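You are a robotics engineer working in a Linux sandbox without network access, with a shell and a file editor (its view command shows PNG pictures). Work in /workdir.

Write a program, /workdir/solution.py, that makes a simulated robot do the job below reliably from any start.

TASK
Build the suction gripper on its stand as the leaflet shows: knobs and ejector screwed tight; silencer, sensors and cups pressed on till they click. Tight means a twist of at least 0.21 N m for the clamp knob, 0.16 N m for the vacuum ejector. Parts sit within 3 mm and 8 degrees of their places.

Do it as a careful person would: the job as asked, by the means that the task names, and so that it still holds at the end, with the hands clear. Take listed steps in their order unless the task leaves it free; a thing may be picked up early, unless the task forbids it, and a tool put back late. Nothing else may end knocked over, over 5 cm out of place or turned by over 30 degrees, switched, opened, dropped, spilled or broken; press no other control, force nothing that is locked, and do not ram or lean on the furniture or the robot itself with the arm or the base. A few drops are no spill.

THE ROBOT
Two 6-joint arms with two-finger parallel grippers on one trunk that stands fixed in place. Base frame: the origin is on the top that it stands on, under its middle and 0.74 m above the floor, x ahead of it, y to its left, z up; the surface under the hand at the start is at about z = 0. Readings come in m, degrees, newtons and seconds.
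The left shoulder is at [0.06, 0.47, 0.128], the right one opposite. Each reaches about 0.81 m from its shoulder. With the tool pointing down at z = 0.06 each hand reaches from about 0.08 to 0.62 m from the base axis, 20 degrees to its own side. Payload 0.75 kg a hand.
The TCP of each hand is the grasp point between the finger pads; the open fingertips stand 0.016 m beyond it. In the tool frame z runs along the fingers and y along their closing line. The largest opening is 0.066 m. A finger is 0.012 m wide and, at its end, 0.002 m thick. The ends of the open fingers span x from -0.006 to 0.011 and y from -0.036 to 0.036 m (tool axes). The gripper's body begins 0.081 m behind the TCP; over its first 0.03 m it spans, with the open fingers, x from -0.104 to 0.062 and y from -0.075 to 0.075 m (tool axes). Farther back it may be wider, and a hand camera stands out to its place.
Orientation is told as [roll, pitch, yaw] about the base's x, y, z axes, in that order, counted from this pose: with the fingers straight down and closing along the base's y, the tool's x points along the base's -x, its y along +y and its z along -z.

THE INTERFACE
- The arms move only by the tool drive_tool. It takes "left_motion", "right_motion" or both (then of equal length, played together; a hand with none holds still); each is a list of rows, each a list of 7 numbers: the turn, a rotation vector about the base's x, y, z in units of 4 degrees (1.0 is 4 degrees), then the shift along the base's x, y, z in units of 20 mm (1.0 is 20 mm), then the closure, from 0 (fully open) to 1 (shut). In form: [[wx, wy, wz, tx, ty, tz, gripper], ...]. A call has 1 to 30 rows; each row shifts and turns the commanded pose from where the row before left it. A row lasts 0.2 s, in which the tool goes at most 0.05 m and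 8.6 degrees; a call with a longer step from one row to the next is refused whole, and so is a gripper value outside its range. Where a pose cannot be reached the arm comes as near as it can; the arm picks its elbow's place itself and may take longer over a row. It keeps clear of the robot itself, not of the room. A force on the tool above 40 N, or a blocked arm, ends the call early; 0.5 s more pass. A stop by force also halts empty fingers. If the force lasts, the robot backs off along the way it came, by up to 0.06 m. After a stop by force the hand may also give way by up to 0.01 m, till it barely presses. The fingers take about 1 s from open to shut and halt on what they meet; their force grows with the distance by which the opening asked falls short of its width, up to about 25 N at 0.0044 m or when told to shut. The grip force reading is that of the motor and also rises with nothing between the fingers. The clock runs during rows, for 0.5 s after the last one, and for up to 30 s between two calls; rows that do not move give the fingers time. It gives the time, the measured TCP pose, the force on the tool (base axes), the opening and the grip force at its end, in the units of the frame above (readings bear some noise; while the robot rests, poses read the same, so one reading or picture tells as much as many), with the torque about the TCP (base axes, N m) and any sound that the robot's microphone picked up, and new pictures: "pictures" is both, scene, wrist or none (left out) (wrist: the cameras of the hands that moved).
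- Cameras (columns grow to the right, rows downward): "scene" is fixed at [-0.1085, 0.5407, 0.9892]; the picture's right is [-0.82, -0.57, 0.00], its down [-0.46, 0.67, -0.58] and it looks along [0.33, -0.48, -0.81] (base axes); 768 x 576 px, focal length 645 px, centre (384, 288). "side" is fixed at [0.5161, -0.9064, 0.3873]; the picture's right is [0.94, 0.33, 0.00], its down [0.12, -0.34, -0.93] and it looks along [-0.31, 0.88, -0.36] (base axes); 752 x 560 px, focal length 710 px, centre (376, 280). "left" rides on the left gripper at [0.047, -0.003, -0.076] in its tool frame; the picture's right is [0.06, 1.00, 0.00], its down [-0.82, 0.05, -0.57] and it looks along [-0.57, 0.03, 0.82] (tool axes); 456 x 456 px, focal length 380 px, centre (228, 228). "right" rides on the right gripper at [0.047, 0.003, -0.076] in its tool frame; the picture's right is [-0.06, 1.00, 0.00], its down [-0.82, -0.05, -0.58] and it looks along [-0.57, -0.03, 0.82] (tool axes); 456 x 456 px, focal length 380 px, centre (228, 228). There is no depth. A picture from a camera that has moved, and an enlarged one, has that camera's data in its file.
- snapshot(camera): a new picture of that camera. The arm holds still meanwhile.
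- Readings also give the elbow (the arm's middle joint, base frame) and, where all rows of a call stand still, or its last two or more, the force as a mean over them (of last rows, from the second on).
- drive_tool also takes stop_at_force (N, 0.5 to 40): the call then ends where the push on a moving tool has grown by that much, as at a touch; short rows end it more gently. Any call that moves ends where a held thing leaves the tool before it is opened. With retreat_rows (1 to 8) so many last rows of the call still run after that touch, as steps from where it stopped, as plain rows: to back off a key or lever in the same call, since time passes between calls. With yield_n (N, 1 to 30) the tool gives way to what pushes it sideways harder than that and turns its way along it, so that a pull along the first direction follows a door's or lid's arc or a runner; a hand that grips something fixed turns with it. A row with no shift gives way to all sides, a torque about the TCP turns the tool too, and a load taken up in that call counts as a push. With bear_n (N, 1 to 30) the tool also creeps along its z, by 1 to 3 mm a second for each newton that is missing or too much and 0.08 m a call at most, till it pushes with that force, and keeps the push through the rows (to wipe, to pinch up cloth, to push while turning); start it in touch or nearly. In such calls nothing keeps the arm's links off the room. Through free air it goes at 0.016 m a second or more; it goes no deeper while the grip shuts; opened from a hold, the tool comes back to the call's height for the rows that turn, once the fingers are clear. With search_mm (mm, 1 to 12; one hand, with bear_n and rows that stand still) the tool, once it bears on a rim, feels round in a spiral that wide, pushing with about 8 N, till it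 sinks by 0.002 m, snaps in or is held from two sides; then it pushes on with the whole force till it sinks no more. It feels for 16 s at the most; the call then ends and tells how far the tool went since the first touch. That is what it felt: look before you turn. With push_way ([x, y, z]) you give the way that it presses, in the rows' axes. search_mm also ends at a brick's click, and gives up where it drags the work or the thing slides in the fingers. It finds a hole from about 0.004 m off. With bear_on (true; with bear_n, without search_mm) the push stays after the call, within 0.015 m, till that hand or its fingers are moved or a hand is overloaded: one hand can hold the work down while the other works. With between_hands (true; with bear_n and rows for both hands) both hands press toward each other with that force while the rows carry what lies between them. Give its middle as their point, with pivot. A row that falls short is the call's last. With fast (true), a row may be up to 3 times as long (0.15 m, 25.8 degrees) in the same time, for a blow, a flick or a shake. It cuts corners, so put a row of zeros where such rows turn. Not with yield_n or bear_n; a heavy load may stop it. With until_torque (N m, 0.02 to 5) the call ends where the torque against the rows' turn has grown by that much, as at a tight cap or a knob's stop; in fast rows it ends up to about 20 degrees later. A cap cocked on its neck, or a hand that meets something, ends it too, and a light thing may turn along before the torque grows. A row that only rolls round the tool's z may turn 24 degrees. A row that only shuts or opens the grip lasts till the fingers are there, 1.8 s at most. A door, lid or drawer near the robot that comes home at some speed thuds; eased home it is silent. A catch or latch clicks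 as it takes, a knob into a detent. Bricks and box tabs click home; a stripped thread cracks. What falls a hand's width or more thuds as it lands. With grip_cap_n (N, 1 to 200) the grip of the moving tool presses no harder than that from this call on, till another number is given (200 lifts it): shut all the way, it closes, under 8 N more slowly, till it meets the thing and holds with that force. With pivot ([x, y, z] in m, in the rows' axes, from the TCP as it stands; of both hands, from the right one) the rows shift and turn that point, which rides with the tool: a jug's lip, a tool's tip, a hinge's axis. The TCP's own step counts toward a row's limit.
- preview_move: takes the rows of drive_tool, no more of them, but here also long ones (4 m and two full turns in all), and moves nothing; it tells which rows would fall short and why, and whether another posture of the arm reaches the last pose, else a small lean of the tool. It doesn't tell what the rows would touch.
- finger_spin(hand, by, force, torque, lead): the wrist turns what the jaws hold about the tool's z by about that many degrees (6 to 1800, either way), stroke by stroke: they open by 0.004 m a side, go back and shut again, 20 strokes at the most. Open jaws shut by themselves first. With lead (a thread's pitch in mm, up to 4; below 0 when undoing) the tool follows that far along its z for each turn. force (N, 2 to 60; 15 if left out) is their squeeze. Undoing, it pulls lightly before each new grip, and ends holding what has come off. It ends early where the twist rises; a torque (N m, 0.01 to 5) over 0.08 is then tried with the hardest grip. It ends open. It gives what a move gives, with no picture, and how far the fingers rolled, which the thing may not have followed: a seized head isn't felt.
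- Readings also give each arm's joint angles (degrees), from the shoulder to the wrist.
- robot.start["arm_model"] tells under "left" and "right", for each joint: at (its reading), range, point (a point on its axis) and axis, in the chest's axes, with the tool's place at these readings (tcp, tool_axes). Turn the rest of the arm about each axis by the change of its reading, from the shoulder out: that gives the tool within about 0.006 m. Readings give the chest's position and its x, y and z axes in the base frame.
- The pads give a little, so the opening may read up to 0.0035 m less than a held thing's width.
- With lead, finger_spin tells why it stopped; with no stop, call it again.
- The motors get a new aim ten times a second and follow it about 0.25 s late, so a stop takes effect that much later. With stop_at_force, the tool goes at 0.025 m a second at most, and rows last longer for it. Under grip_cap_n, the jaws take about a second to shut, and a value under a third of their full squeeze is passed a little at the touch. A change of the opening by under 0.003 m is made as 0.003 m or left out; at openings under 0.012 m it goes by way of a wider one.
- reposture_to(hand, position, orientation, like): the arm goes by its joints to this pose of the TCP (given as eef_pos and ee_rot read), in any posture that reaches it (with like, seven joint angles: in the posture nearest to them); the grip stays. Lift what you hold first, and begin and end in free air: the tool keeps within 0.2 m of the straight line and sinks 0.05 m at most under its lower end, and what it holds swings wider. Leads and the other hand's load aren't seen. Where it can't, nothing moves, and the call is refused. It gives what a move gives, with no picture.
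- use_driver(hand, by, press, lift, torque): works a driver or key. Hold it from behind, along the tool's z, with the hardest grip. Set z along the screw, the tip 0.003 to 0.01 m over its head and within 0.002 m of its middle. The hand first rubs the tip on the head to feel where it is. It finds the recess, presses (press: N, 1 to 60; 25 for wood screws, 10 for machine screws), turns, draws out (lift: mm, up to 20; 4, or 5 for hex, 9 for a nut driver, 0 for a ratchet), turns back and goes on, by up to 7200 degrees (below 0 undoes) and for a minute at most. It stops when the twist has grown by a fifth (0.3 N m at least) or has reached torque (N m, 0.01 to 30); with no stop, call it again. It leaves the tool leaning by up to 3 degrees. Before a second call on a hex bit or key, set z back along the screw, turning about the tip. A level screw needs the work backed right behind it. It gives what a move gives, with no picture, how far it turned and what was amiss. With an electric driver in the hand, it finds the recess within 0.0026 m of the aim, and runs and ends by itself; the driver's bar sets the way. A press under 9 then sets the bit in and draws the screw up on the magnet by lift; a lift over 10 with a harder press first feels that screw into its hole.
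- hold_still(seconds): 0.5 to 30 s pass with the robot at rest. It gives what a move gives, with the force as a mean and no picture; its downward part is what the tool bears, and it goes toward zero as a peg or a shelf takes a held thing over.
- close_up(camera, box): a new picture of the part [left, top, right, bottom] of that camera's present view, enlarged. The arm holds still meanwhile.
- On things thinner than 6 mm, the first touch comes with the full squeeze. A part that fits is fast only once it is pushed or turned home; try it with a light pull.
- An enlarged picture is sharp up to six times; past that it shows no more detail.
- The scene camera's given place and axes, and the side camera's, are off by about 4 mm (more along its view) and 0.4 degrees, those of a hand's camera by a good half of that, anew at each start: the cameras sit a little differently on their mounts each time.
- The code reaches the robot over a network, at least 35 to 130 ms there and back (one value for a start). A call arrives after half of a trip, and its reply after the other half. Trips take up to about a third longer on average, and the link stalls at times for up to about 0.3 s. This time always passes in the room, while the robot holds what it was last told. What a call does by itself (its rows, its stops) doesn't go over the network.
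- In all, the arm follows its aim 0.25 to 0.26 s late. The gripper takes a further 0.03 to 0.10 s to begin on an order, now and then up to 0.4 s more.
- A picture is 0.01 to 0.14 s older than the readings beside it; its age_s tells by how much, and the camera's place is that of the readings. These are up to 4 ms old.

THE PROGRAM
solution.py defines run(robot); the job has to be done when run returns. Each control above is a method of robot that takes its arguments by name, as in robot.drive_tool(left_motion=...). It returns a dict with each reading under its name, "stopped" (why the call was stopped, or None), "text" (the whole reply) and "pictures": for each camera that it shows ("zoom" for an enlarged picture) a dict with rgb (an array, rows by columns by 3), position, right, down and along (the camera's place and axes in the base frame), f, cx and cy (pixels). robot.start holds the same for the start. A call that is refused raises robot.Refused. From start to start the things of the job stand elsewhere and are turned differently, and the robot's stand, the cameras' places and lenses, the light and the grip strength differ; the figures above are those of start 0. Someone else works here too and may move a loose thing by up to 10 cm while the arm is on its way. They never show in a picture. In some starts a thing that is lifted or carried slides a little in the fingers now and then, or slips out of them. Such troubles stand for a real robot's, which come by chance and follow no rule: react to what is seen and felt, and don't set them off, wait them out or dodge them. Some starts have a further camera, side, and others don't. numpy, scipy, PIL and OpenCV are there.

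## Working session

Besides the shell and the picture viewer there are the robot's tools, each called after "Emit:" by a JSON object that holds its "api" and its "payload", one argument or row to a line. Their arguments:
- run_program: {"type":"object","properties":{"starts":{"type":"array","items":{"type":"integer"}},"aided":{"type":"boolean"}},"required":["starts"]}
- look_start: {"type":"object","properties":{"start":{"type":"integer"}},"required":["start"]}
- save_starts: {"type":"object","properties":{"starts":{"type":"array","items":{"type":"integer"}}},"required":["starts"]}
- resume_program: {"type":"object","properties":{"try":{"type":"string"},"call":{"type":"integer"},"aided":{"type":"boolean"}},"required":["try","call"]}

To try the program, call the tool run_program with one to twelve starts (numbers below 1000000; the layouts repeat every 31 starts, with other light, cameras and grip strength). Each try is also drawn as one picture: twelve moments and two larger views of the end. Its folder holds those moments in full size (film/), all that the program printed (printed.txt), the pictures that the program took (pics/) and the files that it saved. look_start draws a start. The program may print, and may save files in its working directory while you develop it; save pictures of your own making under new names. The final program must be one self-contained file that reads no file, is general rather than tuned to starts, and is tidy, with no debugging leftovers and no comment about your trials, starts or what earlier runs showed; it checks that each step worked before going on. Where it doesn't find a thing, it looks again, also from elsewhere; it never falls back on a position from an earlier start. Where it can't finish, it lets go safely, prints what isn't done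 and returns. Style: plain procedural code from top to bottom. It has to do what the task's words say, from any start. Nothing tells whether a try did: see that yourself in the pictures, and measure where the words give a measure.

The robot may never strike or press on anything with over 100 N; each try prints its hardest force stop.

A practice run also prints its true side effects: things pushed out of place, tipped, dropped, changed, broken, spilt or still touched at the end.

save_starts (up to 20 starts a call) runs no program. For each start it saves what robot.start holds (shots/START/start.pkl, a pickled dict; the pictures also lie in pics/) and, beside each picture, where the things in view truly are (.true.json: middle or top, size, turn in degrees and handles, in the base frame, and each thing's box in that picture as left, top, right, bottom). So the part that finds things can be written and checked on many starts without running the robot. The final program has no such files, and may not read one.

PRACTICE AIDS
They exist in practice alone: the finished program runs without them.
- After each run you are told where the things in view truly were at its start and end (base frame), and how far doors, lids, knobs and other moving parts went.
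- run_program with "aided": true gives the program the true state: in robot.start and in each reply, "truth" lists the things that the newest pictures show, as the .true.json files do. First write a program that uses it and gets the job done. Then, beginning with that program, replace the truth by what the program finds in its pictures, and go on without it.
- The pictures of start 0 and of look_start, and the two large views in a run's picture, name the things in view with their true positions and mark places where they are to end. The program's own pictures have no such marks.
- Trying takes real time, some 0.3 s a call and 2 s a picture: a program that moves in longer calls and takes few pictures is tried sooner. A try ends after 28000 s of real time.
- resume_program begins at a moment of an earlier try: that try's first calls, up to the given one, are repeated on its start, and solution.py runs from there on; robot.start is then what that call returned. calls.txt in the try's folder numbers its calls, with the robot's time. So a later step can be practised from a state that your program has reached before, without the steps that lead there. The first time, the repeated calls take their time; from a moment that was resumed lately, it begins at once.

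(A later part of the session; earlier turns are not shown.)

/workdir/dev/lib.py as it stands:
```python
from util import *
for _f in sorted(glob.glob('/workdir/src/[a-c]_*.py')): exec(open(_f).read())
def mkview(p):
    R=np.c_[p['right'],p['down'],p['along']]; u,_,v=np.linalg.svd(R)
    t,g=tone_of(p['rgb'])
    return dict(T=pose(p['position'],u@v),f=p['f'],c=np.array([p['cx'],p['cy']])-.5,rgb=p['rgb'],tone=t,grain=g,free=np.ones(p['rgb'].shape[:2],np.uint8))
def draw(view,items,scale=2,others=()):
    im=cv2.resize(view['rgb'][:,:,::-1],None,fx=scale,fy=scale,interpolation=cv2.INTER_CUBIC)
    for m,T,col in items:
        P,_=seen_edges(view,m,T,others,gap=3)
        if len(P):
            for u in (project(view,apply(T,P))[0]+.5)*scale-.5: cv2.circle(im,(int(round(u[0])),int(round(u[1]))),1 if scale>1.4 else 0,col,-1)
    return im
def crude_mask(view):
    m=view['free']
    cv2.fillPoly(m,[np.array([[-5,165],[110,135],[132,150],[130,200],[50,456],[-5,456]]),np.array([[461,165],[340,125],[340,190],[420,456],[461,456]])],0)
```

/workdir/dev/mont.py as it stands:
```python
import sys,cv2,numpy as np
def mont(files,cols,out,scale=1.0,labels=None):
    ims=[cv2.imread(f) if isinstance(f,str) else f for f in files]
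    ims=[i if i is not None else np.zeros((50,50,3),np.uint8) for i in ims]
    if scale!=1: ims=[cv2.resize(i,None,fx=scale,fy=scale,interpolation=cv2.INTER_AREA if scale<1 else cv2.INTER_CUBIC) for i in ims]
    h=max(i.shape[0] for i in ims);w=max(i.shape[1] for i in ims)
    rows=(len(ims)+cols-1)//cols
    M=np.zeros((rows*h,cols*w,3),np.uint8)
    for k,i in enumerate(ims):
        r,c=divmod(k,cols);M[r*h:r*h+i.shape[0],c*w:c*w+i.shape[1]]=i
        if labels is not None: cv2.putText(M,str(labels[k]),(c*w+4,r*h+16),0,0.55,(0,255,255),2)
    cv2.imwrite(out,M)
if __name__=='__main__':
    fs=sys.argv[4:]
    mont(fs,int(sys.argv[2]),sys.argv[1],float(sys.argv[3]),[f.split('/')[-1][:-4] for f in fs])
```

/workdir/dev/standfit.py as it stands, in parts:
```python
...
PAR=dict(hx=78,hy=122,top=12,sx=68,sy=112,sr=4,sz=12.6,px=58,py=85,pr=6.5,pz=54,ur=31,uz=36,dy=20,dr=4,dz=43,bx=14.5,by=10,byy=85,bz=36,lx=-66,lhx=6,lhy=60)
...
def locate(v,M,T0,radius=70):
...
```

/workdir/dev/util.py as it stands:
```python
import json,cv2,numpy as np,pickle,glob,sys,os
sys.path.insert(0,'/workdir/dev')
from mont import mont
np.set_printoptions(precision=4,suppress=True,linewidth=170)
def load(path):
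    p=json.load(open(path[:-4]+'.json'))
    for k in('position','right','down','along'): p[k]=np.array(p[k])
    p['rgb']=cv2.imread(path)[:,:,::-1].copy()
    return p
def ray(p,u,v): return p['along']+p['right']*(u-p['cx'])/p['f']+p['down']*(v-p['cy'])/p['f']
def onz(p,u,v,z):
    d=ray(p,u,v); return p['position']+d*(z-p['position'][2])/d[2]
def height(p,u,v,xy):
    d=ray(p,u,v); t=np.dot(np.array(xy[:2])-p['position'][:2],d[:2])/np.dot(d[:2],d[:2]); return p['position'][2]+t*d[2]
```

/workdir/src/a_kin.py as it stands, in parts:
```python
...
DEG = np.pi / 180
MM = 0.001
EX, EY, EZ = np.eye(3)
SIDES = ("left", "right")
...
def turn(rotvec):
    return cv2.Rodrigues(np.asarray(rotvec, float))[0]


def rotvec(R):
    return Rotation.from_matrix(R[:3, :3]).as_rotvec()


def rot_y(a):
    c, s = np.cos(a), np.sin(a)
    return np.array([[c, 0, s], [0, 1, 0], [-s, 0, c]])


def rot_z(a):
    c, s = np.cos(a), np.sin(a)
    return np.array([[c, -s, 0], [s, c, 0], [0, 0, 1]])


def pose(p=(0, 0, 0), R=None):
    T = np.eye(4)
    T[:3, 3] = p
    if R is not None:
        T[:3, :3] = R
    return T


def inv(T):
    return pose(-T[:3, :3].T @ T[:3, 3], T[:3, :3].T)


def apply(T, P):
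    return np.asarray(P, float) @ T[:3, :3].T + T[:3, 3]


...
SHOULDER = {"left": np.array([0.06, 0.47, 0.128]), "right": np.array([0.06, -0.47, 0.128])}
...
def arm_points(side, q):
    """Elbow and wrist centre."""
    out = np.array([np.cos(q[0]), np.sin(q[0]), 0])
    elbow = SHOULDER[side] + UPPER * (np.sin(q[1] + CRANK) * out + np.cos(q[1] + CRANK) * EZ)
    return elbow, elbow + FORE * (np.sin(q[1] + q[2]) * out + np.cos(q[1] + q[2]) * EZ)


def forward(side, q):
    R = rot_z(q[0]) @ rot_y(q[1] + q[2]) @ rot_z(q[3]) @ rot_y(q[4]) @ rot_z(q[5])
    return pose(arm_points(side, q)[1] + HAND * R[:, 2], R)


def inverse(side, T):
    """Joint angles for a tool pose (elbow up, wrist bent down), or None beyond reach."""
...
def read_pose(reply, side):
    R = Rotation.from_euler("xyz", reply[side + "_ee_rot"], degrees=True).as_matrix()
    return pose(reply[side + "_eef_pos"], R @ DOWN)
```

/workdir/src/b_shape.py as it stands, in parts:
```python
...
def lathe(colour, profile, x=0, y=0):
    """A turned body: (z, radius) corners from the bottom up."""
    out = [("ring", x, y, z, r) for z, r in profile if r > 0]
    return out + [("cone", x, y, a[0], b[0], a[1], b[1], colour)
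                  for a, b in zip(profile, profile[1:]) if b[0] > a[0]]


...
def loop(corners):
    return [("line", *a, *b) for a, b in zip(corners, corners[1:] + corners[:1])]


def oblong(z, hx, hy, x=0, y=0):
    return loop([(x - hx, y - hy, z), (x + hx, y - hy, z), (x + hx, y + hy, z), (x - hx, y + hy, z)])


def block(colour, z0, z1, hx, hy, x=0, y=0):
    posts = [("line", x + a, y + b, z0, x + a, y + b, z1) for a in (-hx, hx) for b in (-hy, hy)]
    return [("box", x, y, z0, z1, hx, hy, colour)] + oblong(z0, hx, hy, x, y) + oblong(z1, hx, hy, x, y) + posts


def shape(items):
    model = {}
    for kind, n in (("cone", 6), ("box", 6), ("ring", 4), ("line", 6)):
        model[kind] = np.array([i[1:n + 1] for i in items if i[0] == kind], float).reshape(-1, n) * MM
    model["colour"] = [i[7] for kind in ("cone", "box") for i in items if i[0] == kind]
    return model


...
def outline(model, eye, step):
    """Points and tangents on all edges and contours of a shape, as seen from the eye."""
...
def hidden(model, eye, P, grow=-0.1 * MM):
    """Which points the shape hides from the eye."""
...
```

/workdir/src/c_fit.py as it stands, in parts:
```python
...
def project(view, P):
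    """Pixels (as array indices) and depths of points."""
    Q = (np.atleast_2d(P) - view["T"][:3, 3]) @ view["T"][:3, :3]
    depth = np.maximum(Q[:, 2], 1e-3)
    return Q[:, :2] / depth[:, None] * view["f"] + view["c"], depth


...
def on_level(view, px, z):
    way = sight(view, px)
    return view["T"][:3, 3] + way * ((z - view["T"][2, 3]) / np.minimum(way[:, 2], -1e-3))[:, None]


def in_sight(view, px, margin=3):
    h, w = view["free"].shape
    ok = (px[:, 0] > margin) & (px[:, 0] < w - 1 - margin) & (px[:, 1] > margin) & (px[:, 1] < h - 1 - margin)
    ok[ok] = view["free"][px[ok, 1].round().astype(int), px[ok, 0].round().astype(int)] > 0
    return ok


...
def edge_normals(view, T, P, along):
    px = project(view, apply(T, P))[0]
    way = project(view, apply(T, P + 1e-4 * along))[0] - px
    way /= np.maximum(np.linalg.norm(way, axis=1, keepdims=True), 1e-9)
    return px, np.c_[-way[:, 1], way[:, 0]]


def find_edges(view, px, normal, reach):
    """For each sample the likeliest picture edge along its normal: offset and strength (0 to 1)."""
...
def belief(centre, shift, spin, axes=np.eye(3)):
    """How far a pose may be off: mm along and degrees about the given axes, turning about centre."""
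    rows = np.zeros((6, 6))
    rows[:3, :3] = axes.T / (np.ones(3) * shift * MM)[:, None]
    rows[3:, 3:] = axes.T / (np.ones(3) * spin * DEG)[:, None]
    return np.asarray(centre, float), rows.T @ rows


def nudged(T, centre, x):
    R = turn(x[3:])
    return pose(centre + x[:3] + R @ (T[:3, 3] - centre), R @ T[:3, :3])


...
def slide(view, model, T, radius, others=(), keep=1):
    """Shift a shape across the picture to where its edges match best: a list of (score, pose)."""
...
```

View /workdir/tmp/a.png

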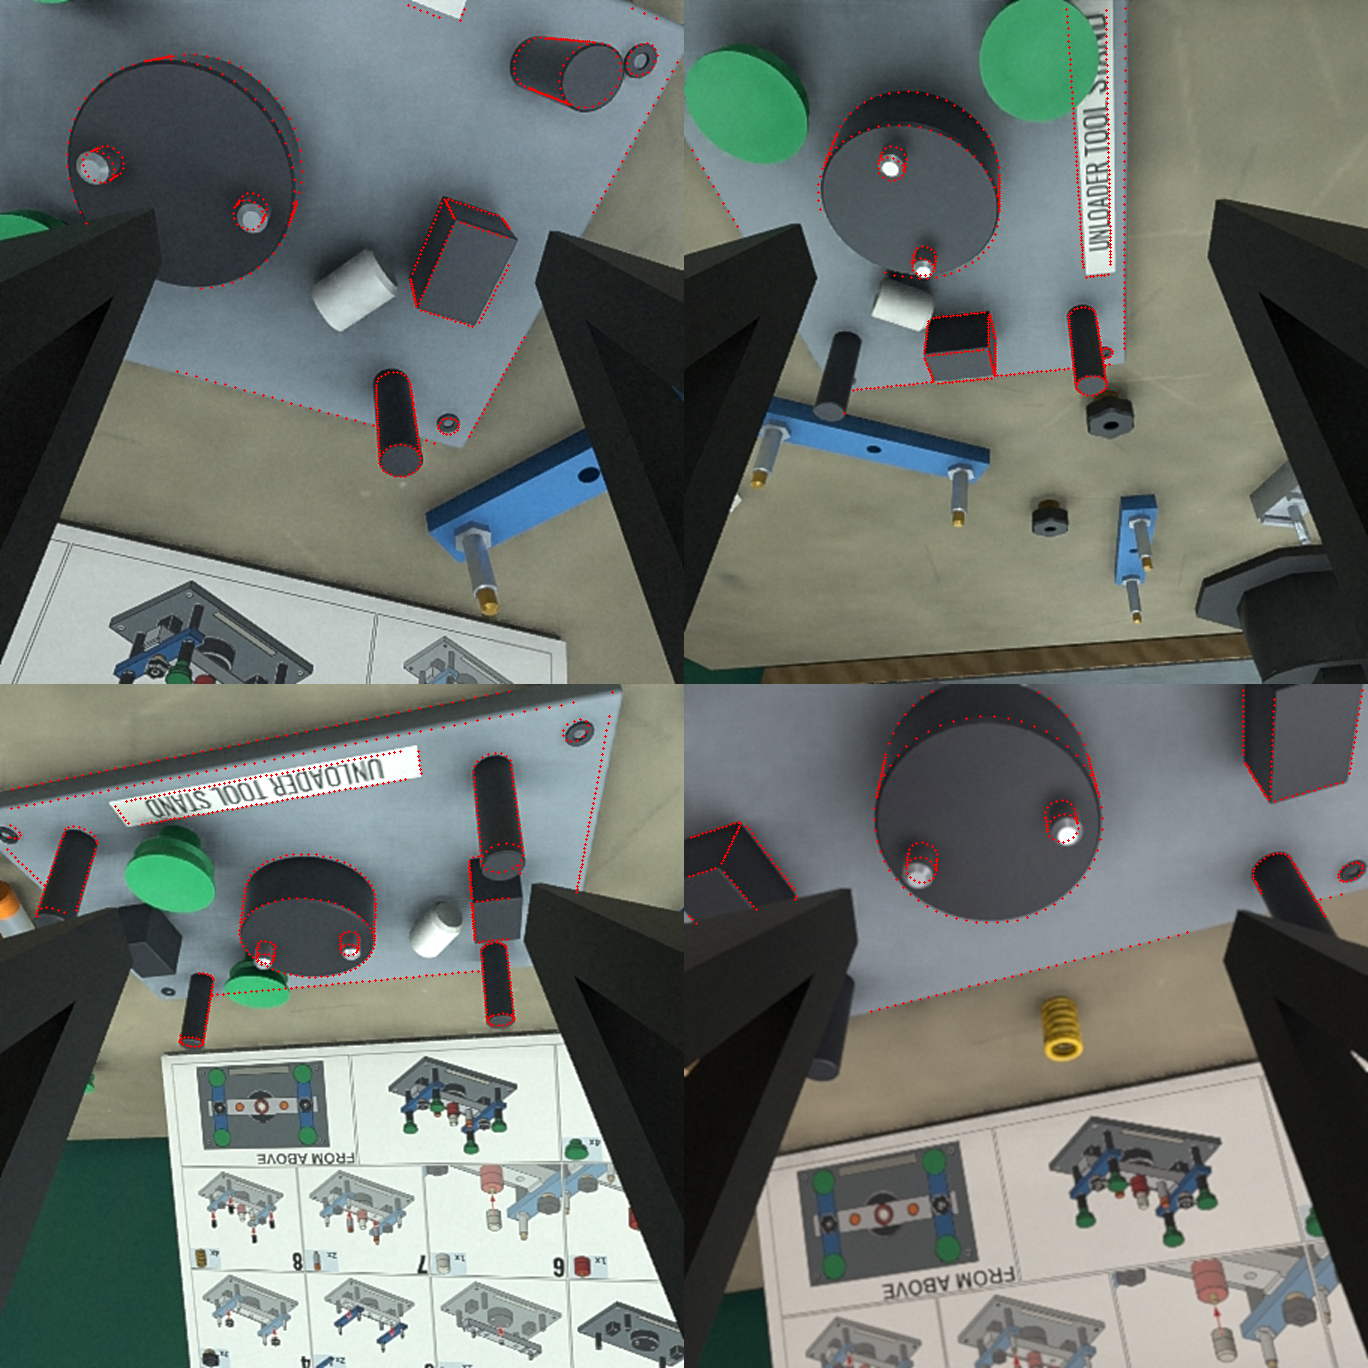

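```bash
cd /workdir; cat > dev/dims.py <<'E'
from lib import *
def dimfit(build,par,fixed,obs,rounds=4,prior=(20,6),reach=(2.5,1.5,1.2,1.2,1.2,1.2),sd=1.0):
    """obs: list of [view_fn, T, others]"""
    par=dict(par); names=[k for k in par if k not in fixed]; p0=np.array([par[k] for k in names],float)
    for it in range(rounds):
        M=build(par); Ms=[build({**par,k:par[k]+1e-3}) for k in names]
        A=np.eye(len(names))/sd**2; b=-(np.array([par[k] for k in names])-p0)/sd**2; ag=[]
        for o in obs:
            v=o[0](); pr=belief(o[1][:3,3],*prior); oth=o[2] if len(o)>2 else ()
            o[1],a,_,_=fit([v],M,o[1],pr,oth,reaches=(reach[it],reach[it])); T=o[1]; ag.append(a)
            eye=apply(inv(T),v['T'][:3,3]); step=3*np.linalg.norm(eye)/v['f']
            P,al=outline(M,eye,step); Q=[outline(m,eye,step)[0] for m in Ms]
            if any(q.shape!=P.shape for q in Q): continue
            k=in_sight(v,project(v,apply(T,P))[0])&~hidden(M,eye,P)
            for other,place in oth:
                back=inv(place); k&=~hidden(other,apply(back,v['T'][:3,3]),apply(back@T,P),.7*MM)
            if k.sum()<10: continue
            px,n=edge_normals(v,T,P[k],al[k]); off,st=find_edges(v,px,n,reach[it])
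            w=st/(1+(off/(.7*reach[it]))**2)**2
            Jp=np.array([((project(v,apply(T,q[k]))[0]-px)*n).sum(1)/1e-3 for q in Q]).T
            Jx=np.array([((project(v,apply(nudged(T,T[:3,3],1e-6*e),P[k]))[0]-px)*n).sum(1)/1e-6 for e in np.eye(6)]).T
            Hx=Jx.T@(Jx*w[:,None])+pr[1]; B=Jp.T@(Jx*w[:,None]); K=B@np.linalg.inv(Hx)
            A+=Jp.T@(Jp*w[:,None])-K@B.T; b+=Jp.T@(w*off)-K@(Jx.T@(w*off))
        d=np.linalg.solve(A,b)
        for k,x in zip(names,d): par[k]=float(par[k]+x)
    s=np.sqrt(np.diag(np.linalg.inv(A)))
    print('agree %.2f'%np.mean(ag),', '.join('%s=%.2f%s'%(k,par[k],'?' if e>.15 else '') for k,e in zip(names,s)))
    return par
E
cat > dev/standfit2.py <<'E'
from dims import *
from standfit import *
out=pickle.load(open('tmp/standfit.pkl','rb'))
def vf(f):
    def g():
        v=mkview(load(f)); crude_mask(v); return v
    return g
obs=[[vf(o[2]),o[3]] for o in out if o[4]>.55]
def stand2(p):
    it=block('grey',0,p['top'],p['hx'],p['hy'])+rod('black',p['top'],p['uz'],p['ur'])+oblong(p['top']+.2,p['lhx'],p['lhy'],p['lx'],0)
    for s in(1,-1):
        it+=lathe('steel',[(p['uz'],p['dr']),(p['dz'],p['dr']),(p['dz2'],p['dr2'])],0,s*p['dy'])+block('black',p['top'],p['bz'],p['bx'],p['by'],0,s*p['byy'])
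        for t in(1,-1): it+=rod('black',p['top'],p['pz'],p['pr'],t*p['px'],s*p['py'])+[('ring',t*p['sx'],s*p['sy'],p['sz'],p['sr'])]
    return shape(it)
P=dimfit(stand2,{**PAR,'dz':42.5,'dz2':45,'dr2':2,'lhx':7,'lhy':61,'hx':79,'hy':123},['py','top'],obs,6,reach=(3,2.5,2,1.5,1.2,1.2))
M=stand2(P); res=[]
for st,c0 in((1,(.318,-.036,0)),(0,(.273,0,3)),(8,(.324,-.037,4))):
    for side in SIDES:
        for f in sorted(glob.glob(f'runs/005_start{st}/pics/*_{side}.png'))[1:]:
            r=locate(vf(f)(),M,pose((*c0[:2],0),rot_z(c0[2]*DEG))); res.append((st,side,f,r[0],r[1],r[2],r[3]))
print(np.round([r[4] for r in res],2))
pickle.dump(res,open('tmp/standfit2.pkl','wb'))
E
python3 dev/standfit2.py; cat > dev/kinfit.py <<'E'
from lib import *
from scipy.optimize import least_squares
res=pickle.load(open('tmp/standfit2.pkl','rb'))
for st in(1,0,8):
    L=pickle.load(open(f'runs/005_start{st}/log.pkl','rb')); data={}
    for side in SIDES:
        E=[];prev=None
        for l in L:
            if l[0]=='drive_tool' and side+'_motion' in l[1]:
                q=inverse(side,read_pose(l[2],side))
                if l[1].get('pictures')=='wrist': E.append((l,q-prev))
                prev=q
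        R=[r for r in res if r[0]==st and r[1]==side][:18]
        D=[]
        for (l,dq),r in zip(E,R):
            if r[4]<.6: continue
            M=read_pose(l[2],side); D.append((inverse(side,M),inv(M)@r[3],dq))
        data[side]=D
    def axes(side,q):
        e,w=arm_points(side,q); T=forward(side,q); y=rot_z(q[0])@EY; Rf=rot_z(q[0])@rot_y(q[1]+q[2])
        return np.array([EZ,y,y,Rf[:,2],Rf@rot_z(q[3])@EY,T[:3,2]]),np.array([SHOULDER[side],SHOULDER[side],e,w,w,w]),e,w,T
    def grav(side,q):
        A,P,e,w,T=axes(side,q); c=[(SHOULDER[side]+e)/2,(e+w)/2,w+.09*T[:3,2]-.01*T[:3,0]]; m=[.8,.8,.8]; first=[0,0,1,2,2,2]
        return np.array([sum(A[j]@np.cross(c[k]-P[j],-9.8*m[k]*EZ) for k in range(first[j],3)) for j in range(6)])
    def resid(x,mode,raw=False):
        S=pose((x[0],x[1],0),rot_z(x[2])); out=[]
        for i,side in enumerate(SIDES):
            p=x[3+i*30:33+i*30]
            for q,B,dq in data[side]:
                d=p[:6].copy()
                if mode>=1: g=grav(side,q); d+=p[6:12]*g
                if mode>=2: d+=p[12:18]*np.tanh(g/.05)
                if mode>=3: d+=p[18:24]*np.sign(dq)
                Tt=S@inv(B); F=forward(side,q+d)@pose(p[24:27]*.1,turn(p[27:30]))
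                out.append(np.r_[(Tt[:3,3]-F[:3,3])/MM,rotvec(Tt[:3,:3]@F[:3,:3].T)/DEG])
        out=np.array(out)
        return out if raw else np.r_[(out*[1,1,1,3,3,3]).ravel(),x[3:]/np.tile(np.r_[[.05]*24,[.02]*3,[.005]*3],2)]
    for mode in range(4):
        x=least_squares(resid,np.r_[.3,0,0,np.zeros(60)],args=(mode,),loss='soft_l1',max_nfev=15).x
        print(st,mode,'stand',x[:2],'%.1f'%(x[2]/DEG),'rms',np.sqrt((resid(x,mode,True)**2).mean(0)).round(2))
        if mode==3:
            for i in range(2): print((x[3+i*30:33+i*30].reshape(5,6)/DEG).round(2))
E
python3 dev/kinfit.py
```

```text
agree 0.88 hx=79.11, hy=124.09, sx=67.99, sy=112.93, sr=4.55, sz=12.85, px=58.01, pr=6.79, pz=55.49, ur=30.91, uz=35.07, dy=21.00, dr=3.90, dz=44.00, bx=14.83, by=9.79, byy=85.02, bz=35.84, lx=-68.01, lhx=6.59, lhy=60.07, dz2=46.15, dr2=2.47
[0.87 0.82 0.91 0.83 0.83 0.84 0.85 0.87 0.86 0.8  0.88 0.83 0.92 0.84 0.92 0.86 0.78 0.8  0.88 0.87 0.83 0.85 0.92 0.9  0.91 0.84 0.94 0.94 0.84 0.95 0.88 0.81 0.88
 0.9  0.88 0.8  0.88 0.85 0.82 0.89 0.82 0.89 0.82 0.92 0.93 0.91 0.92 0.87 0.73 0.93 0.82 0.95 0.89 0.91 0.86 0.89 0.77 0.96 0.93 0.86 0.87 0.88 0.92 0.92 0.82 0.88
 0.88 0.92 0.9  0.94 0.88 0.94 0.9  0.94 0.88 0.92 0.89 0.85 0.9  0.86 0.89 0.9  0.85 0.82 0.85 0.87 0.86 0.87 0.88 0.87 0.9  0.86 0.92 0.9  0.81 0.89 0.9  0.92 0.84
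 0.92 0.95 0.92 0.91 0.94 0.93 0.93 0.88 0.91 0.9  0.8  0.92 0.93 0.91 0.91 0.92 0.92 0.82]
1 0 stand [ 0.3222 -0.0412] -0.4 rms [0.3  0.32 0.48 0.09 0.08 0.06]
1 1 stand [ 0.3183 -0.0314] -0.0 rms [3.28 1.71 2.   1.46 0.94 1.58]
1 2 stand [ 0.3183 -0.032 ] -0.0 rms [3.17 1.7  1.8  1.39 0.89 1.46]
1 3 stand [ 0.3178 -0.0352] -0.2 rms [2.95 1.58 1.24 1.1  0.61 0.82]
[[-0.67 -0.08  0.03  0.2  -0.45  0.48]
 [ 0.   -0.01  0.09  0.   -0.02  0.  ]
 [-0.   -0.08  0.03 -0.01 -0.01  0.  ]
 [ 0.03  0.06 -0.03  0.01  0.09  0.02]
 [-0.03 -0.22  0.15 -0.01 -0.17  0.46]]
[[ 0.42  0.11 -0.03  0.34 -0.14 -0.73]
 [-0.    0.1  -0.11 -0.03 -0.01 -0.  ]
 [ 0.    0.11 -0.03 -0.12 -0.07 -0.  ]
 [-0.12  0.01 -0.02  0.02  0.04 -0.02]
 [-0.22  0.21  0.07 -0.06  0.07 -0.7 ]]
0 0 stand [0.2671 0.0128] 0.4 rms [0.36 0.28 0.3  0.12 0.1  0.06]
0 1 stand [0.2653 0.0132] 1.0 rms [0.4  0.7  0.37 0.19 0.12 0.07]
0 2 stand [0.2668 0.0128] 0.4 rms [0.33 0.27 0.29 0.11 0.1  0.06]
0 3 stand [0.2666 0.0129] 0.3 rms [0.32 0.26 0.27 0.11 0.1  0.06]
[[ 0.6  -0.07  0.2   0.29  2.37  4.29]
 [ 0.    0.01 -0.05  0.2  -0.15 -0.01]
 [ 0.   -0.07  0.2   0.    0.04 -0.17]
 [ 0.02 -0.02 -0.01  0.03 -0.   -0.  ]
 [-0.28 -1.66  0.28 -0.12 -0.05  0.21]]
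[[-1.46 -0.34 -0.01  4.55  0.26  2.36]
 [ 0.    0.02  0.2   0.06 -0.01  0.  ]
 [ 0.   -0.34 -0.01 -0.03 -0.06  0.01]
 [-0.   -0.02 -0.   -0.01  0.02 -0.02]
 [ 0.65 -0.39 -0.02 -0.02 -0.06  0.02]]
8 0 stand [ 0.3289 -0.0389] 0.4 rms [0.32 0.3  0.23 0.09 0.08 0.06]
8 1 stand [ 0.329  -0.0385] 0.8 rms [0.37 0.45 0.26 0.14 0.11 0.08]
8 2 stand [ 0.3292 -0.0384] 0.8 rms [0.35 0.48 0.26 0.14 0.11 0.08]
8 3 stand [ 0.3287 -0.0394] 0.3 rms [0.27 0.3  0.26 0.16 0.07 0.05]
[[ 0.96  0.25 -0.04 -1.32 -0.15  2.26]
 [ 0.   -0.01 -0.13 -0.   -0.18 -0.01]
 [-0.    0.25 -0.04 -0.01  0.   -0.11]
 [-0.01 -0.01 -0.02 -0.01 -0.02 -0.02]
 [-0.66  0.2   1.07  0.19 -0.19  0.59]]
[[-0.52 -0.02 -0.02  1.67 -2.48  2.87]
 [-0.   -0.01 -0.01 -0.01  0.01  0.  ]
 [-0.   -0.02 -0.02  0.02 -0.09  0.03]
 [-0.01 -0.01 -0.02  0.   -0.01 -0.03]
 [ 0.62 -0.68  0.39 -0.08 -0.    1.14]]
```

```bash
cd /workdir; python3 - <<'E'
s=open('dev/kinfit.py').read()
i=s.index('    for mode in range(4):')
s=s[:i]+'''    x=np.r_[.3,0,0,np.zeros(60)]
    for mode in range(4):
        for it in range(5):
            r=resid(x,mode); J=np.array([(resid(x+1e-6*e,mode)-r)/1e-6 for e in np.eye(63)]).T
            w=1/np.sqrt(1+(r/1.)**2) if it>1 else np.ones(len(r)); w[-60:]=1
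            x=x-np.linalg.lstsq(J*w[:,None],r*w,rcond=None)[0]
        print(st,mode,'stand',x[:2],'%.1f'%(x[2]/DEG),'rms',np.sqrt((resid(x,mode,True)**2).mean(0)).round(2))
        if mode in(0,1,3):
            for i in range(2):
                p=x[3+i*30:33+i*30]; print('    ',*[(p[k*6:k*6+6]/DEG).round(2) for k in range({0:1,1:2,3:4}[mode])],'cam',(p[24:27]*100).round(1),(p[27:]/DEG).round(2))
'''
s=s.replace("x[3:]/np.tile(np.r_[[.05]*24,[.02]*3,[.005]*3],2)]","0.3*x[3:]/np.tile(np.r_[[.05]*6,[.01]*18,[.025]*3,[.005]*3],2)]")
open('dev/kinfit.py','w').write(s)
E
python3 dev/kinfit.py
```

```text
1 0 stand [ 0.3221 -0.0413] -0.4 rms [0.27 0.26 0.49 0.09 0.08 0.06]
     [-0.47 -0.08 -0.18  0.13 -1.68  1.54] cam [-0.5 -1.6  2.6] [ 0.11 -0.21  0.02]
     [-0.86 -0.04  0.32  1.02  0.14 -3.67] cam [-3.5  2.7  5.6] [ 0.21 -0.22 -0.04]
1 1 stand [ 0.3221 -0.0413] -0.4 rms [0.28 0.25 0.46 0.09 0.07 0.06]
     [-0.47  0.08  0.25  0.13 -1.65  1.55] [-0.   -0.02 -0.13  0.27  0.15  0.02] cam [-0.6 -1.6  2.8] [ 0.11 -0.24  0.02]
     [-0.85 -0.18  1.11  1.02  0.13 -3.64] [ 0.    0.02 -0.22 -0.1   0.22  0.01] cam [-3.5  2.7  5.6] [ 0.21 -0.22 -0.04]
1 2 stand [ 0.3221 -0.0413] -0.4 rms [0.28 0.24 0.46 0.09 0.07 0.06]
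1 3 stand [ 0.3219 -0.0414] -0.4 rms [0.25 0.21 0.43 0.09 0.07 0.05]
     [-0.49  0.11  0.14  0.12 -1.69  1.57] [-0.   -0.03 -0.08  0.17  0.09 -0.01] [ 0.    0.    0.01 -0.02 -0.   -0.28] [-0.01 -0.   -0.03 -0.05 -0.01 -0.06] cam [-0.6 -1.6  2.6] [ 0.11 -0.23  0.02]
     [-0.83 -0.2   1.41  1.    0.1  -3.6 ] [ 0.    0.02 -0.3  -0.04  0.28 -0.01] [-0.   -0.01  0.06 -0.01 -0.01 -0.15] [ 0.01 -0.01 -0.05  0.   -0.01 -0.03] cam [-3.5  2.7  5.6] [ 0.21 -0.22 -0.04]
0 0 stand [0.2672 0.0128] 0.3 rms [0.37 0.27 0.3  0.11 0.1  0.06]
     [0.65 0.06 0.09 0.3  2.37 4.59] cam [-0.4 -2.9  0.2] [-0.13 -0.04  0.05]
     [-1.53 -0.51  0.57  4.55  0.34  2.37] cam [ 1.1 -0.7  0.3] [-0.01 -0.07  0.02]
0 1 stand [0.2669 0.0129] 0.3 rms [0.35 0.27 0.29 0.1  0.1  0.06]
     [0.62 0.06 1.23 0.29 2.35 4.57] [-0.   -0.01 -0.3   0.19  0.1  -0.  ] cam [-0.5 -2.9  0.3] [-0.13 -0.05  0.05]
     [-1.49 -0.63 -0.24  4.55  0.3   2.41] [-0.    0.01  0.25 -0.02 -0.35  0.01] cam [ 1.1 -0.7  0.2] [-0.02 -0.06  0.02]
0 2 stand [0.2669 0.0129] 0.3 rms [0.34 0.26 0.29 0.1  0.1  0.06]
0 3 stand [0.2666 0.0131] 0.3 rms [0.32 0.25 0.27 0.1  0.1  0.06]
     [ 0.61 -0.12  1.17  0.28  2.41  4.52] [-0.    0.01 -0.29  0.36  0.01 -0.01] [ 0.   -0.    0.05  0.    0.05 -0.13] [ 0.03 -0.01 -0.01  0.04 -0.   -0.  ] cam [-0.5 -2.9  0.8] [-0.13 -0.07  0.05]
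     [-1.45 -0.63 -0.39  4.55  0.28  2.4 ] [-0.    0.02  0.29  0.05  0.03  0.  ] [-0.   -0.03 -0.02 -0.03 -0.05  0.02] [-0.   -0.02 -0.   -0.01  0.02 -0.01] cam [ 1.2 -0.7  0. ] [-0.02 -0.06  0.02]
8 0 stand [ 0.3288 -0.0389] 0.3 rms [0.35 0.26 0.23 0.08 0.07 0.05]
     [ 0.99  0.3  -0.59 -1.32  0.    2.87] cam [-1.1  0.4  2.9] [ 0.19 -0.21  0.03]
     [-0.52 -0.1  -0.13  1.77 -2.54  3.97] cam [ 1.  -1.2  1.2] [-0.07 -0.03  0.04]
8 1 stand [ 0.3286 -0.0388] 0.3 rms [0.34 0.26 0.24 0.08 0.07 0.05]
     [ 0.98  0.2  -0.62 -1.32  0.04  2.85] [-0.    0.01  0.02  0.28  0.15  0.  ] cam [-1.2  0.4  3.2] [ 0.19 -0.24  0.03]
     [-0.5  -0.06 -0.17  1.77 -2.54  3.97] [-0.   -0.    0.   -0.04 -0.02  0.02] cam [ 1.  -1.2  1.1] [-0.07 -0.03  0.04]
8 2 stand [ 0.3286 -0.0388] 0.3 rms [0.33 0.26 0.24 0.08 0.07 0.05]
8 3 stand [ 0.3286 -0.0388] 0.3 rms [0.33 0.24 0.24 0.08 0.07 0.04]
     [ 0.99  0.2  -0.62 -1.32  0.05  2.85] [ 0.    0.01  0.02  0.34 -0.05 -0.  ] [-0.    0.01 -0.02 -0.01  0.03 -0.07] [ 0.   -0.01 -0.01  0.   -0.02 -0.02] cam [-1.2  0.4  3.3] [ 0.19 -0.25  0.03]
     [-0.5  -0.05 -0.13  1.77 -2.56  3.97] [-0.   -0.    0.   -0.07  0.16  0.01] [ 0.   -0.   -0.01  0.   -0.03  0.13] [-0.   -0.01 -0.02 -0.    0.   -0.01] cam [ 1.  -1.2  1. ] [-0.07 -0.02  0.04]
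```

```bash
cd /workdir
cat > dev/fixtures.py <<'E'
from dims import *
from standfit import locate
from scipy.optimize import least_squares
STAND=block('grey',0,12,79.1,124.1)+rod('black',12,35.1,30.9)+oblong(12.2,6.6,60,-68,0)
for s in(1,-1):
    STAND+=lathe('steel',[(35.1,3.9),(44,3.9),(46.1,2.5)],0,s*21)+block('black',12,35.8,14.8,9.8,0,s*85)
    for t in(1,-1): STAND+=rod('black',12,55.5,6.8,t*58,s*85)+[('ring',t*68,s*113,12.8,4.5)]
STAND=shape(STAND)
BP=dict(hx=89,hy=120,top=14,sx=80,sy=110,sr=4.5,dx=64.5,hr=6,r1=3,r2=4,r3=4.2,r4=3,z1=20,z2=21,z3=21,z4=20,dy=60)
def board(p):
    it=block('wood',0,p['top'],p['hx'],p['hy'])+[('ring',s*p['sx'],t*p['sy'],p['top']+.8,p['sr']) for s in(1,-1) for t in(1,-1)]
    for k in(-1.5,-.5,.5,1.5):
        it+=rod('steel',p['top'],p['z1'],p['r1'],-p['dx'],k*p['dy'])+rod('steel',p['top'],p['z2'],p['r2'],0,k*p['dy'])
        it+=[('ring',p['dx'],k*p['dy'],p['top'],p['hr'])] if k<0 else rod('steel',p['top'],p['z3' if k>1 else 'z4'],p['r3' if k>1 else 'r4'],p['dx'],k*p['dy'])
    return shape(it)
LP=dict(hw=180,tx=150,tz=220,bz=2)
def leaflet(p): return shape(loop([(0,-p['hw'],p['bz']),(0,p['hw'],p['bz']),(p['tx'],p['hw'],p['tz']),(p['tx'],-p['hw'],p['tz'])]))
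def wide(v,M,c,yaws,radius):
    C=[]
    for y in yaws: C+=slide(v,M,pose((*c,0),rot_z(y*DEG)),radius,keep=2)
    C.sort(key=lambda x:-x[0]); R=[]
    for s,T in C[:4]:
        p=on_level(v,project(v,T[:3,3])[0],0)[0]
        R.append(fit([v],M,pose(p,T[:3,:3]),belief(p,(20,20,2),(.3,.3,6)),reaches=(6,5,4,3,2,1.2,1.2)))
    return max(R,key=lambda r:r[1])
if __name__=='__main__':
    p=load('shots/1/pics/000_scene.png'); v=mkview(p)
    def f(x):
        T=pose((x[0],x[1],0),rot_z(x[2])); return (project(v,apply(T,[[0,-x[3],0],[x[4],-x[3],x[5]],[x[4],x[3],x[5]]]))[0]-[[453,245],[404,89],[196,147]]).ravel()
    x=least_squares(f,[.5,-.04,0,.18,.15,.22]).x; print(x)
    LP.update(hw=x[3]*1000,tx=x[4]*1000,tz=x[5]*1000)
    B=board(BP);Lf=leaflet(LP); obs=[]
    for s in range(31):
        v=mkview(load(f'shots/{s}/pics/000_scene.png'))
        a=wide(v,STAND,(.3,0),range(-12,13,4),60); b=wide(v,B,a[0][:2,3]+[0,-.3],range(-12,13,4),40); c=wide(v,Lf,a[0][:2,3]+[.19,0],range(-12,13,4),40)
        g=lambda r:'%.3f %.3f %5.1f (%.2f)'%(*r[0][:2,3],rotvec(r[0])[2]/DEG,r[1])
        print(s,g(a),'|',g((inv(a[0])@b[0],b[1])),'|',g((inv(a[0])@c[0],c[1])))
        if c[1]>.55: obs.append([lambda s=s:mkview(load(f'shots/{s}/pics/000_scene.png')),c[0]])
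    dimfit(leaflet,LP,['bz'],obs,4,prior=((20,20,3),(.3,.3,6)),reach=(4,3,2,1.5),sd=10)
E
python3 dev/fixtures.py
```

```text
[ 0.5003 -0.0133 -0.041   0.2083  0.1516  0.2601]
0 0.276 0.016   0.1 (0.78) | 0.011 -0.301   0.0 (0.86) | 0.203 -0.017  -0.6 (0.71)
1 0.315 -0.039  -0.1 (0.86) | 0.007 -0.296   0.2 (0.89) | 0.182 0.029  -2.1 (0.84)
2 0.266 0.015   0.3 (0.88) | 0.008 -0.297   0.1 (0.92) | 0.171 -0.020  -2.1 (0.89)
3 0.317 0.056   0.0 (0.70) | 0.010 -0.300   0.1 (0.89) | 0.222 -0.013  -1.9 (0.71)
4 0.277 0.107  -0.3 (0.73) | 0.010 -0.298   0.0 (0.84) | 0.227 -0.017  -0.4 (0.95)
5 0.319 -0.031   0.5 (0.86) | 0.009 -0.299   0.2 (0.91) | 0.220 -0.013  -1.9 (0.48)
6 0.276 0.007   0.1 (0.82) | 0.010 -0.300  -0.0 (0.87) | 0.234 0.036   0.1 (0.55)
7 0.315 0.059   0.0 (0.59) | 0.009 -0.298   0.1 (0.89) | 0.177 0.013   5.5 (0.83)
8 0.322 -0.026   0.1 (0.88) | 0.011 -0.300   0.2 (0.52) | 0.213 0.031  -3.8 (0.64)
9 0.308 -0.033   0.1 (0.74) | 0.009 -0.297   0.1 (0.88) | 0.184 -0.012   3.0 (0.83)
10 0.329 0.017   0.2 (0.86) | 0.011 -0.300   0.1 (0.84) | 0.200 0.086  -2.9 (0.71)
11 0.317 0.069   0.0 (0.55) | 0.009 -0.298   0.1 (0.94) | 0.215 0.034  -3.8 (0.93)
12 0.322 -0.053  -0.2 (0.83) | 0.011 -0.302   0.1 (0.89) | 0.212 0.066  -3.2 (0.70)
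13 0.274 0.059   0.0 (0.59) | 0.011 -0.298   0.1 (0.74) | 0.222 -0.074   1.9 (0.97)
14 0.317 0.054  -0.1 (0.89) | 0.010 -0.300  -0.0 (0.56) | 0.185 0.046  -2.3 (0.74)
15 0.327 0.090  -0.5 (0.40) | 0.014 -0.309   0.3 (0.59) | 0.238 0.013  -1.3 (0.76)
16 0.262 0.124   0.1 (0.82) | 0.008 -0.296   0.2 (0.81) | 0.203 0.019   5.0 (0.79)
17 0.222 0.109   0.3 (0.89) | 0.009 -0.299  -0.0 (0.88) | 0.186 -0.055  -2.6 (0.90)
18 0.332 -0.048   0.1 (0.82) | 0.012 -0.303  -0.1 (0.79) | 0.225 0.007  -1.4 (0.65)
19 0.326 -0.041   0.2 (0.79) | 0.010 -0.300   0.1 (0.77) | 0.212 -0.013  -1.7 (0.92)
20 0.324 0.048   0.1 (0.83) | 0.012 -0.304   0.2 (0.81) | 0.222 -0.056   2.5 (0.63)
21 0.308 -0.034  -0.2 (0.68) | 0.010 -0.299   0.2 (0.70) | 0.167 -0.010  -5.0 (0.89)
22 0.324 0.120  -0.1 (0.88) | 0.010 -0.300  -0.1 (0.87) | 0.205 -0.057  -3.0 (0.94)
23 0.320 -0.060  -0.7 (0.83) | 0.010 -0.299   0.1 (0.57) | 0.193 -0.009   2.2 (0.88)
24 0.321 0.055  -0.1 (0.72) | 0.010 -0.301   0.0 (0.85) | 0.226 -0.018   2.5 (0.66)
25 0.267 0.108   0.1 (0.89) | 0.009 -0.299   0.2 (0.89) | 0.210 -0.064   0.5 (0.58)
26 0.221 0.060  -0.2 (0.85) | 0.010 -0.299   0.3 (0.46) | 0.207 0.014   3.1 (0.69)
27 0.265 0.111  -0.1 (0.87) | 0.009 -0.301  -0.1 (0.76) | 0.211 0.013   1.2 (0.67)
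28 0.313 0.075   0.4 (0.70) | 0.009 -0.302  -0.2 (0.62) | 0.220 -0.038  -0.8 (0.66)
29 0.307 -0.040  -0.1 (0.87) | 0.010 -0.301   0.1 (0.88) | 0.193 -0.038  -0.8 (0.76)
30 0.269 0.053  -0.2 (0.87) | 0.011 -0.297  -0.0 (0.79) | 0.207 -0.001  -0.9 (0.84)
agree 0.85 hw=209.18?, tx=150.62?, tz=262.32?
```

```bash
cd /workdir; cat > dev/fingerfit.py <<'E'
from dims import *
import re
FP=dict(xa=6.5,xb=-4,zt=16,t=1.8,ki=.08,ko=.42,ka=.3,kb=.5,gap=0)
def fingers(p,w):
    it=[]
    for s in(1,-1):
        y=w/2+p['gap']; L=28
        a=(p['xa'],s*y,p['zt']); b=(p['xb'],s*y,p['zt']); c=(p['xa'],s*(y+p['t']),p['zt'])
        it+=[('line',*a,*b),('line',*a,*c),('line',*c,p['xa']+L*p['ka'],s*(y+p['t']+L*p['ko']),p['zt']-L),('line',*b,p['xb']-L*p['kb'],s*(y+L*p['ki']),p['zt']-L),('line',*a,p['xa']+L*p['ka'],s*(y+L*p['ki']),p['zt']-L)]
    return shape(it)
cam={(1,'left'):([-.5,-1.6,2.6],[.11,-.21,.02]),(1,'right'):([-3.5,2.7,5.6],[.21,-.22,-.04]),(0,'left'):([-.4,-2.9,.2],[-.13,-.04,.05]),(0,'right'):([1.1,-.7,.3],[0,-.07,.02]),(8,'left'):([-1.1,.4,2.9],[.19,-.21,.03]),(8,'right'):([1,-1.2,1.2],[-.07,-.03,.04])}
ims=[];obs=[]
for (st,side),(t,r) in cam.items():
    L=[l for l in pickle.load(open(f'runs/005_start{st}/log.pkl','rb')) if l[0]=='drive_tool' and side+'_motion' in l[1] and l[1].get('pictures')]
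    fs=sorted(glob.glob(f'runs/005_start{st}/pics/*_{side}.png'))[1:]
    Ms=[inv(read_pose(l[2],side))@mkview(load(f))['T'] for l,f in zip(L,fs)]
    print(side,np.mean([m[:3,3] for m in Ms],0)*1000,np.std([m[:3,3] for m in Ms],0)*1000,np.mean([rotvec(m) for m in Ms],0).round(5).tolist(),np.std([rotvec(m) for m in Ms],0)/DEG)
    Mn=pose(np.mean([m[:3,3] for m in Ms],0),turn(np.mean([rotvec(m) for m in Ms],0)))
    v=mkview(load(fs[4])); v['T']=pose(np.array(t)*MM,turn(np.array(r)*DEG))@Mn
    M=fingers(FP,66); T=slide(v,M,np.eye(4),20)[0][1]; T,a,n,H=fit([v],M,T,belief((0,0,0),3,.1),reaches=(6,5,4,3,2,2))
    print('   ',T[:3,3]*1000,a); obs.append([lambda v=v:v,T])
    ims.append(draw(v,[(M,np.eye(4),(0,0,255)),(M,T,(0,255,0))],1)[90:330])
P=dimfit(lambda p:fingers(p,66),FP,['xa','zt','gap','ki'],obs,6,prior=(3,.05),reach=(8,6,4,3,2,1.5),sd=1)
print(P)
for o in obs: print(o[1][:3,3]*1000)
for i in(0,1,3): ims.append(draw(obs[i][0](),[(fingers(P,66),obs[i][1],(0,255,0))],1)[90:330])
mont(ims,3,'tmp/a.png')
E
python3 dev/fingerfit.py
```

```text
left [ 46.9671  -2.7202 -75.8503] [0.4171 0.2887 0.1924] [-0.48988, -0.46135, 1.4591] [0.0696 0.08   0.0342]
    [ 2.9208 -0.4384 -0.7414] 0.39722472314123175
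right [ 47.0196   2.6891 -75.8031] [0.197  0.2299 0.1535] [-0.46875, -0.49747, 1.57451] [0.0878 0.0553 0.032 ]
    [ 2.6672  0.3719 -1.051 ] 0.4365729792981221
left [ 47.024   -2.9538 -75.8398] [0.4948 0.2251 0.1959] [-0.49014, -0.46151, 1.45934] [0.0509 0.0249 0.0267]
    [ 2.5355 -0.0575  0.0291] 0.43871666965545036
right [ 46.9626   2.8171 -75.7998] [0.2446 0.2561 0.1566] [-0.46896, -0.49793, 1.57423] [0.0328 0.0434 0.0282]
    [ 2.5391  0.2008 -0.4555] 0.44138607009002706
left [ 46.982   -2.7083 -75.8489] [0.6094 0.2937 0.1819] [-0.48973, -0.46135, 1.45917] [0.0441 0.0632 0.0398]
    [ 3.03   -0.2347 -0.7985] 0.43757718644448035
right [ 47.0225   2.7337 -75.7932] [0.2427 0.2986 0.1872] [-0.46874, -0.49756, 1.57427] [0.0686 0.0336 0.0334]
    [ 2.6639 -0.0049 -0.3987] 0.46212362675320096
agree 0.92 xb=-3.89, t=0.03, ko=0.08, ka=0.30, kb=0.32
{'xa': 6.5, 'xb': -3.8880502127125793, 'zt': 16, 't': 0.028900451398753142, 'ki': 0.08, 'ko': 0.08048989408706085, 'ka': 0.30094648793752293, 'kb': 0.32116511989518626, 'gap': 0}
[2.5641 0.033  0.2682]
[ 2.4525  0.0003 -0.335 ]
[2.5193 0.1135 0.0661]
[ 2.4188  0.1239 -0.1913]
[2.4863 0.4113 0.8629]
[ 2.5322 -0.0941 -0.0882]
```

View /workdir/tmp/a.png

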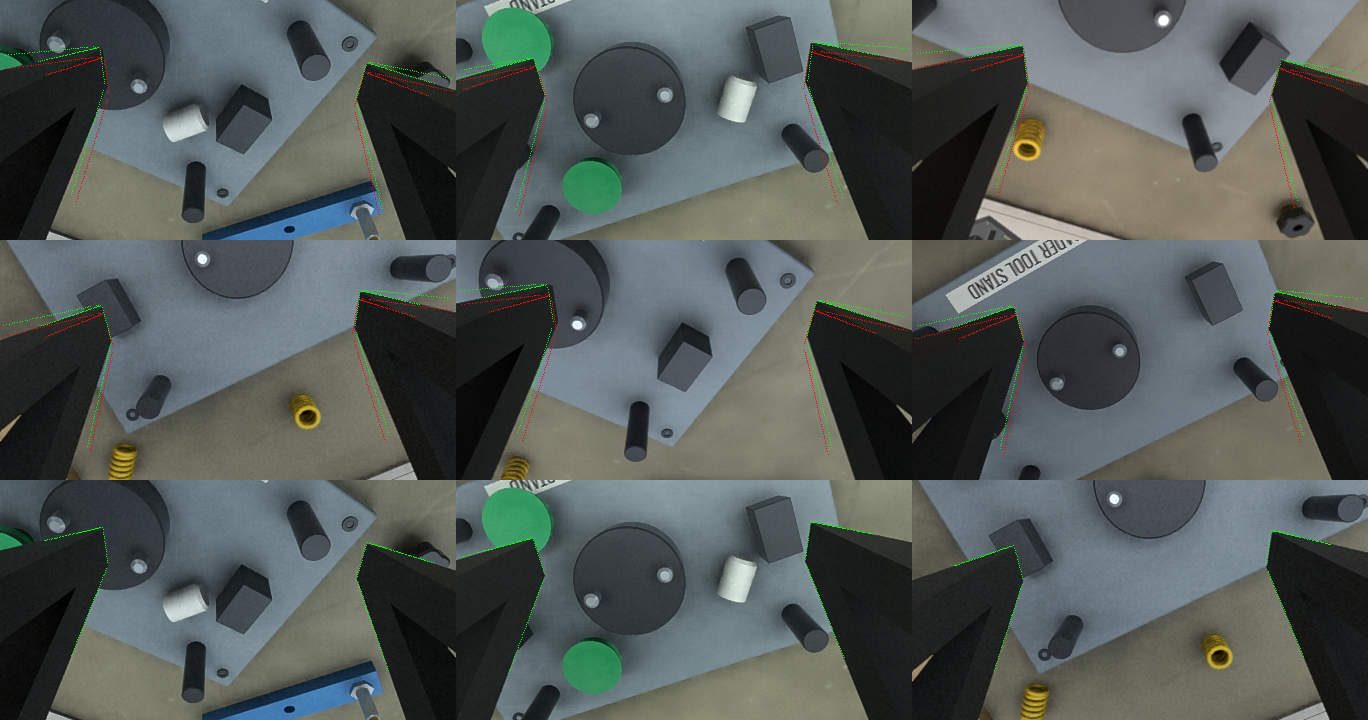

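```bash
cd /workdir; cat > dev/fingerfit2.py <<'E'
from lib import *
from scipy.optimize import least_squares
def fing(p,w,which):
    xa,xb,t,ki,ko,ka,kb=p; it=[]
    for s in(1,-1):
        y=w/2; L=28
        a=(xa,s*y,16); b=(xb,s*y,16); c=(xa,s*(y+t),16)
        it+=[('line',*a,*b),('line',*b,xb-L*kb,s*(y+L*ki),16-L)]
        it+=[('line',*c,xa+L*ka,s*(y+t+L*ko),16-L)] if which else [('line',*a,xa+L*ka,s*(y+L*ki),16-L)]
    return shape(it)
fs=sorted(glob.glob('runs/004_start3/pics/*_right.png'))[1:10]; W=[59,46,33,20,13,6,4,0,66]
Mn=pose(np.array([47,2.7,-75.8])*MM,turn([-.4688,-.4977,1.5743]))
V=[mkview(load(f)) for f in fs]
for v in V: v['T']=Mn
p=np.array([9,-1.4,1,.08,.42,.3,.32]); T=slide(V[-1],fing(p,66,0),np.eye(4),20)[0][1]; T=fit([V[-1]],fing(p,66,0),T,belief((0,0,0),3,.1))[0]; print(T[:3,3])
ims=[]
for v,w in zip(V,W):
    if w in(66,33,13):
        im=draw(v,[(fing(p,w,0),T,(0,255,0)),(fing(p,w,1),T,(0,0,255))],1)
        for s in(1,-1):
            pts=[(9,0,16),(-1.4,0,16),(9,2,16),(26,5,-36),(29,5,-46),(29,22,-46),(-27,5,-40),(-27,22,-40),(20,5,-60),(20,22,-60),(-20,5,-75),(21,18,-24)]
            P=np.array([(x,s*(w/2+y),z) for x,y,z in pts])*MM
            cv2.polylines(im,[cv2.convexHull(project(v,apply(T,P))[0].astype(np.int32))],True,(255,0,255))
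        ims.append(np.clip((im/255.)**.6*255,0,255).astype(np.uint8))
mont(ims,3,'tmp/a.png')
# stiffness
for st in(1,0,8):
    L=pickle.load(open(f'runs/005_start{st}/log.pkl','rb')); X=[];Y=[]
    for name,k,r,cmd,tag in L:
        if tag!='rand': continue
        M=read_pose(r,'right'); q=inverse('right',M); e,w=arm_points('right',q); y=rot_z(q[0])@EY; Rf=rot_z(q[0])@rot_y(q[1]+q[2])
        A=np.array([EZ,y,y,Rf[:,2],Rf@rot_z(q[3])@EY,M[:3,2]]); P=np.array([SHOULDER['right']]*2+[e,w,w,w])
        Y.append(np.cross(A,M[:3,3]-P)@r['right_force']+A@r['right_wrist_torque']); X.append(q-inverse('right',cmd['right']))
    X=np.array(X);Y=np.array(Y); print([np.round([np.polyfit(X[:,j],Y[:,j],1)[0],np.corrcoef(X[:,j],Y[:,j])[0,1]],2).tolist() for j in range(6)])
E
python3 dev/fingerfit2.py
```

```text
[-0.0008  0.002  -0.002 ]
[[3.26, 0.05], [23.32, 0.45], [136.02, 0.8], [11.75, 0.38], [4.17, 0.02], [2.7, 0.48]]
[[4.54, 0.06], [27.24, 0.43], [143.03, 0.88], [8.02, 0.29], [17.74, 0.11], [-0.08, -0.01]]
[[23.82, 0.31], [23.69, 0.36], [144.44, 0.81], [7.14, 0.29], [6.41, 0.04], [1.28, 0.19]]
```

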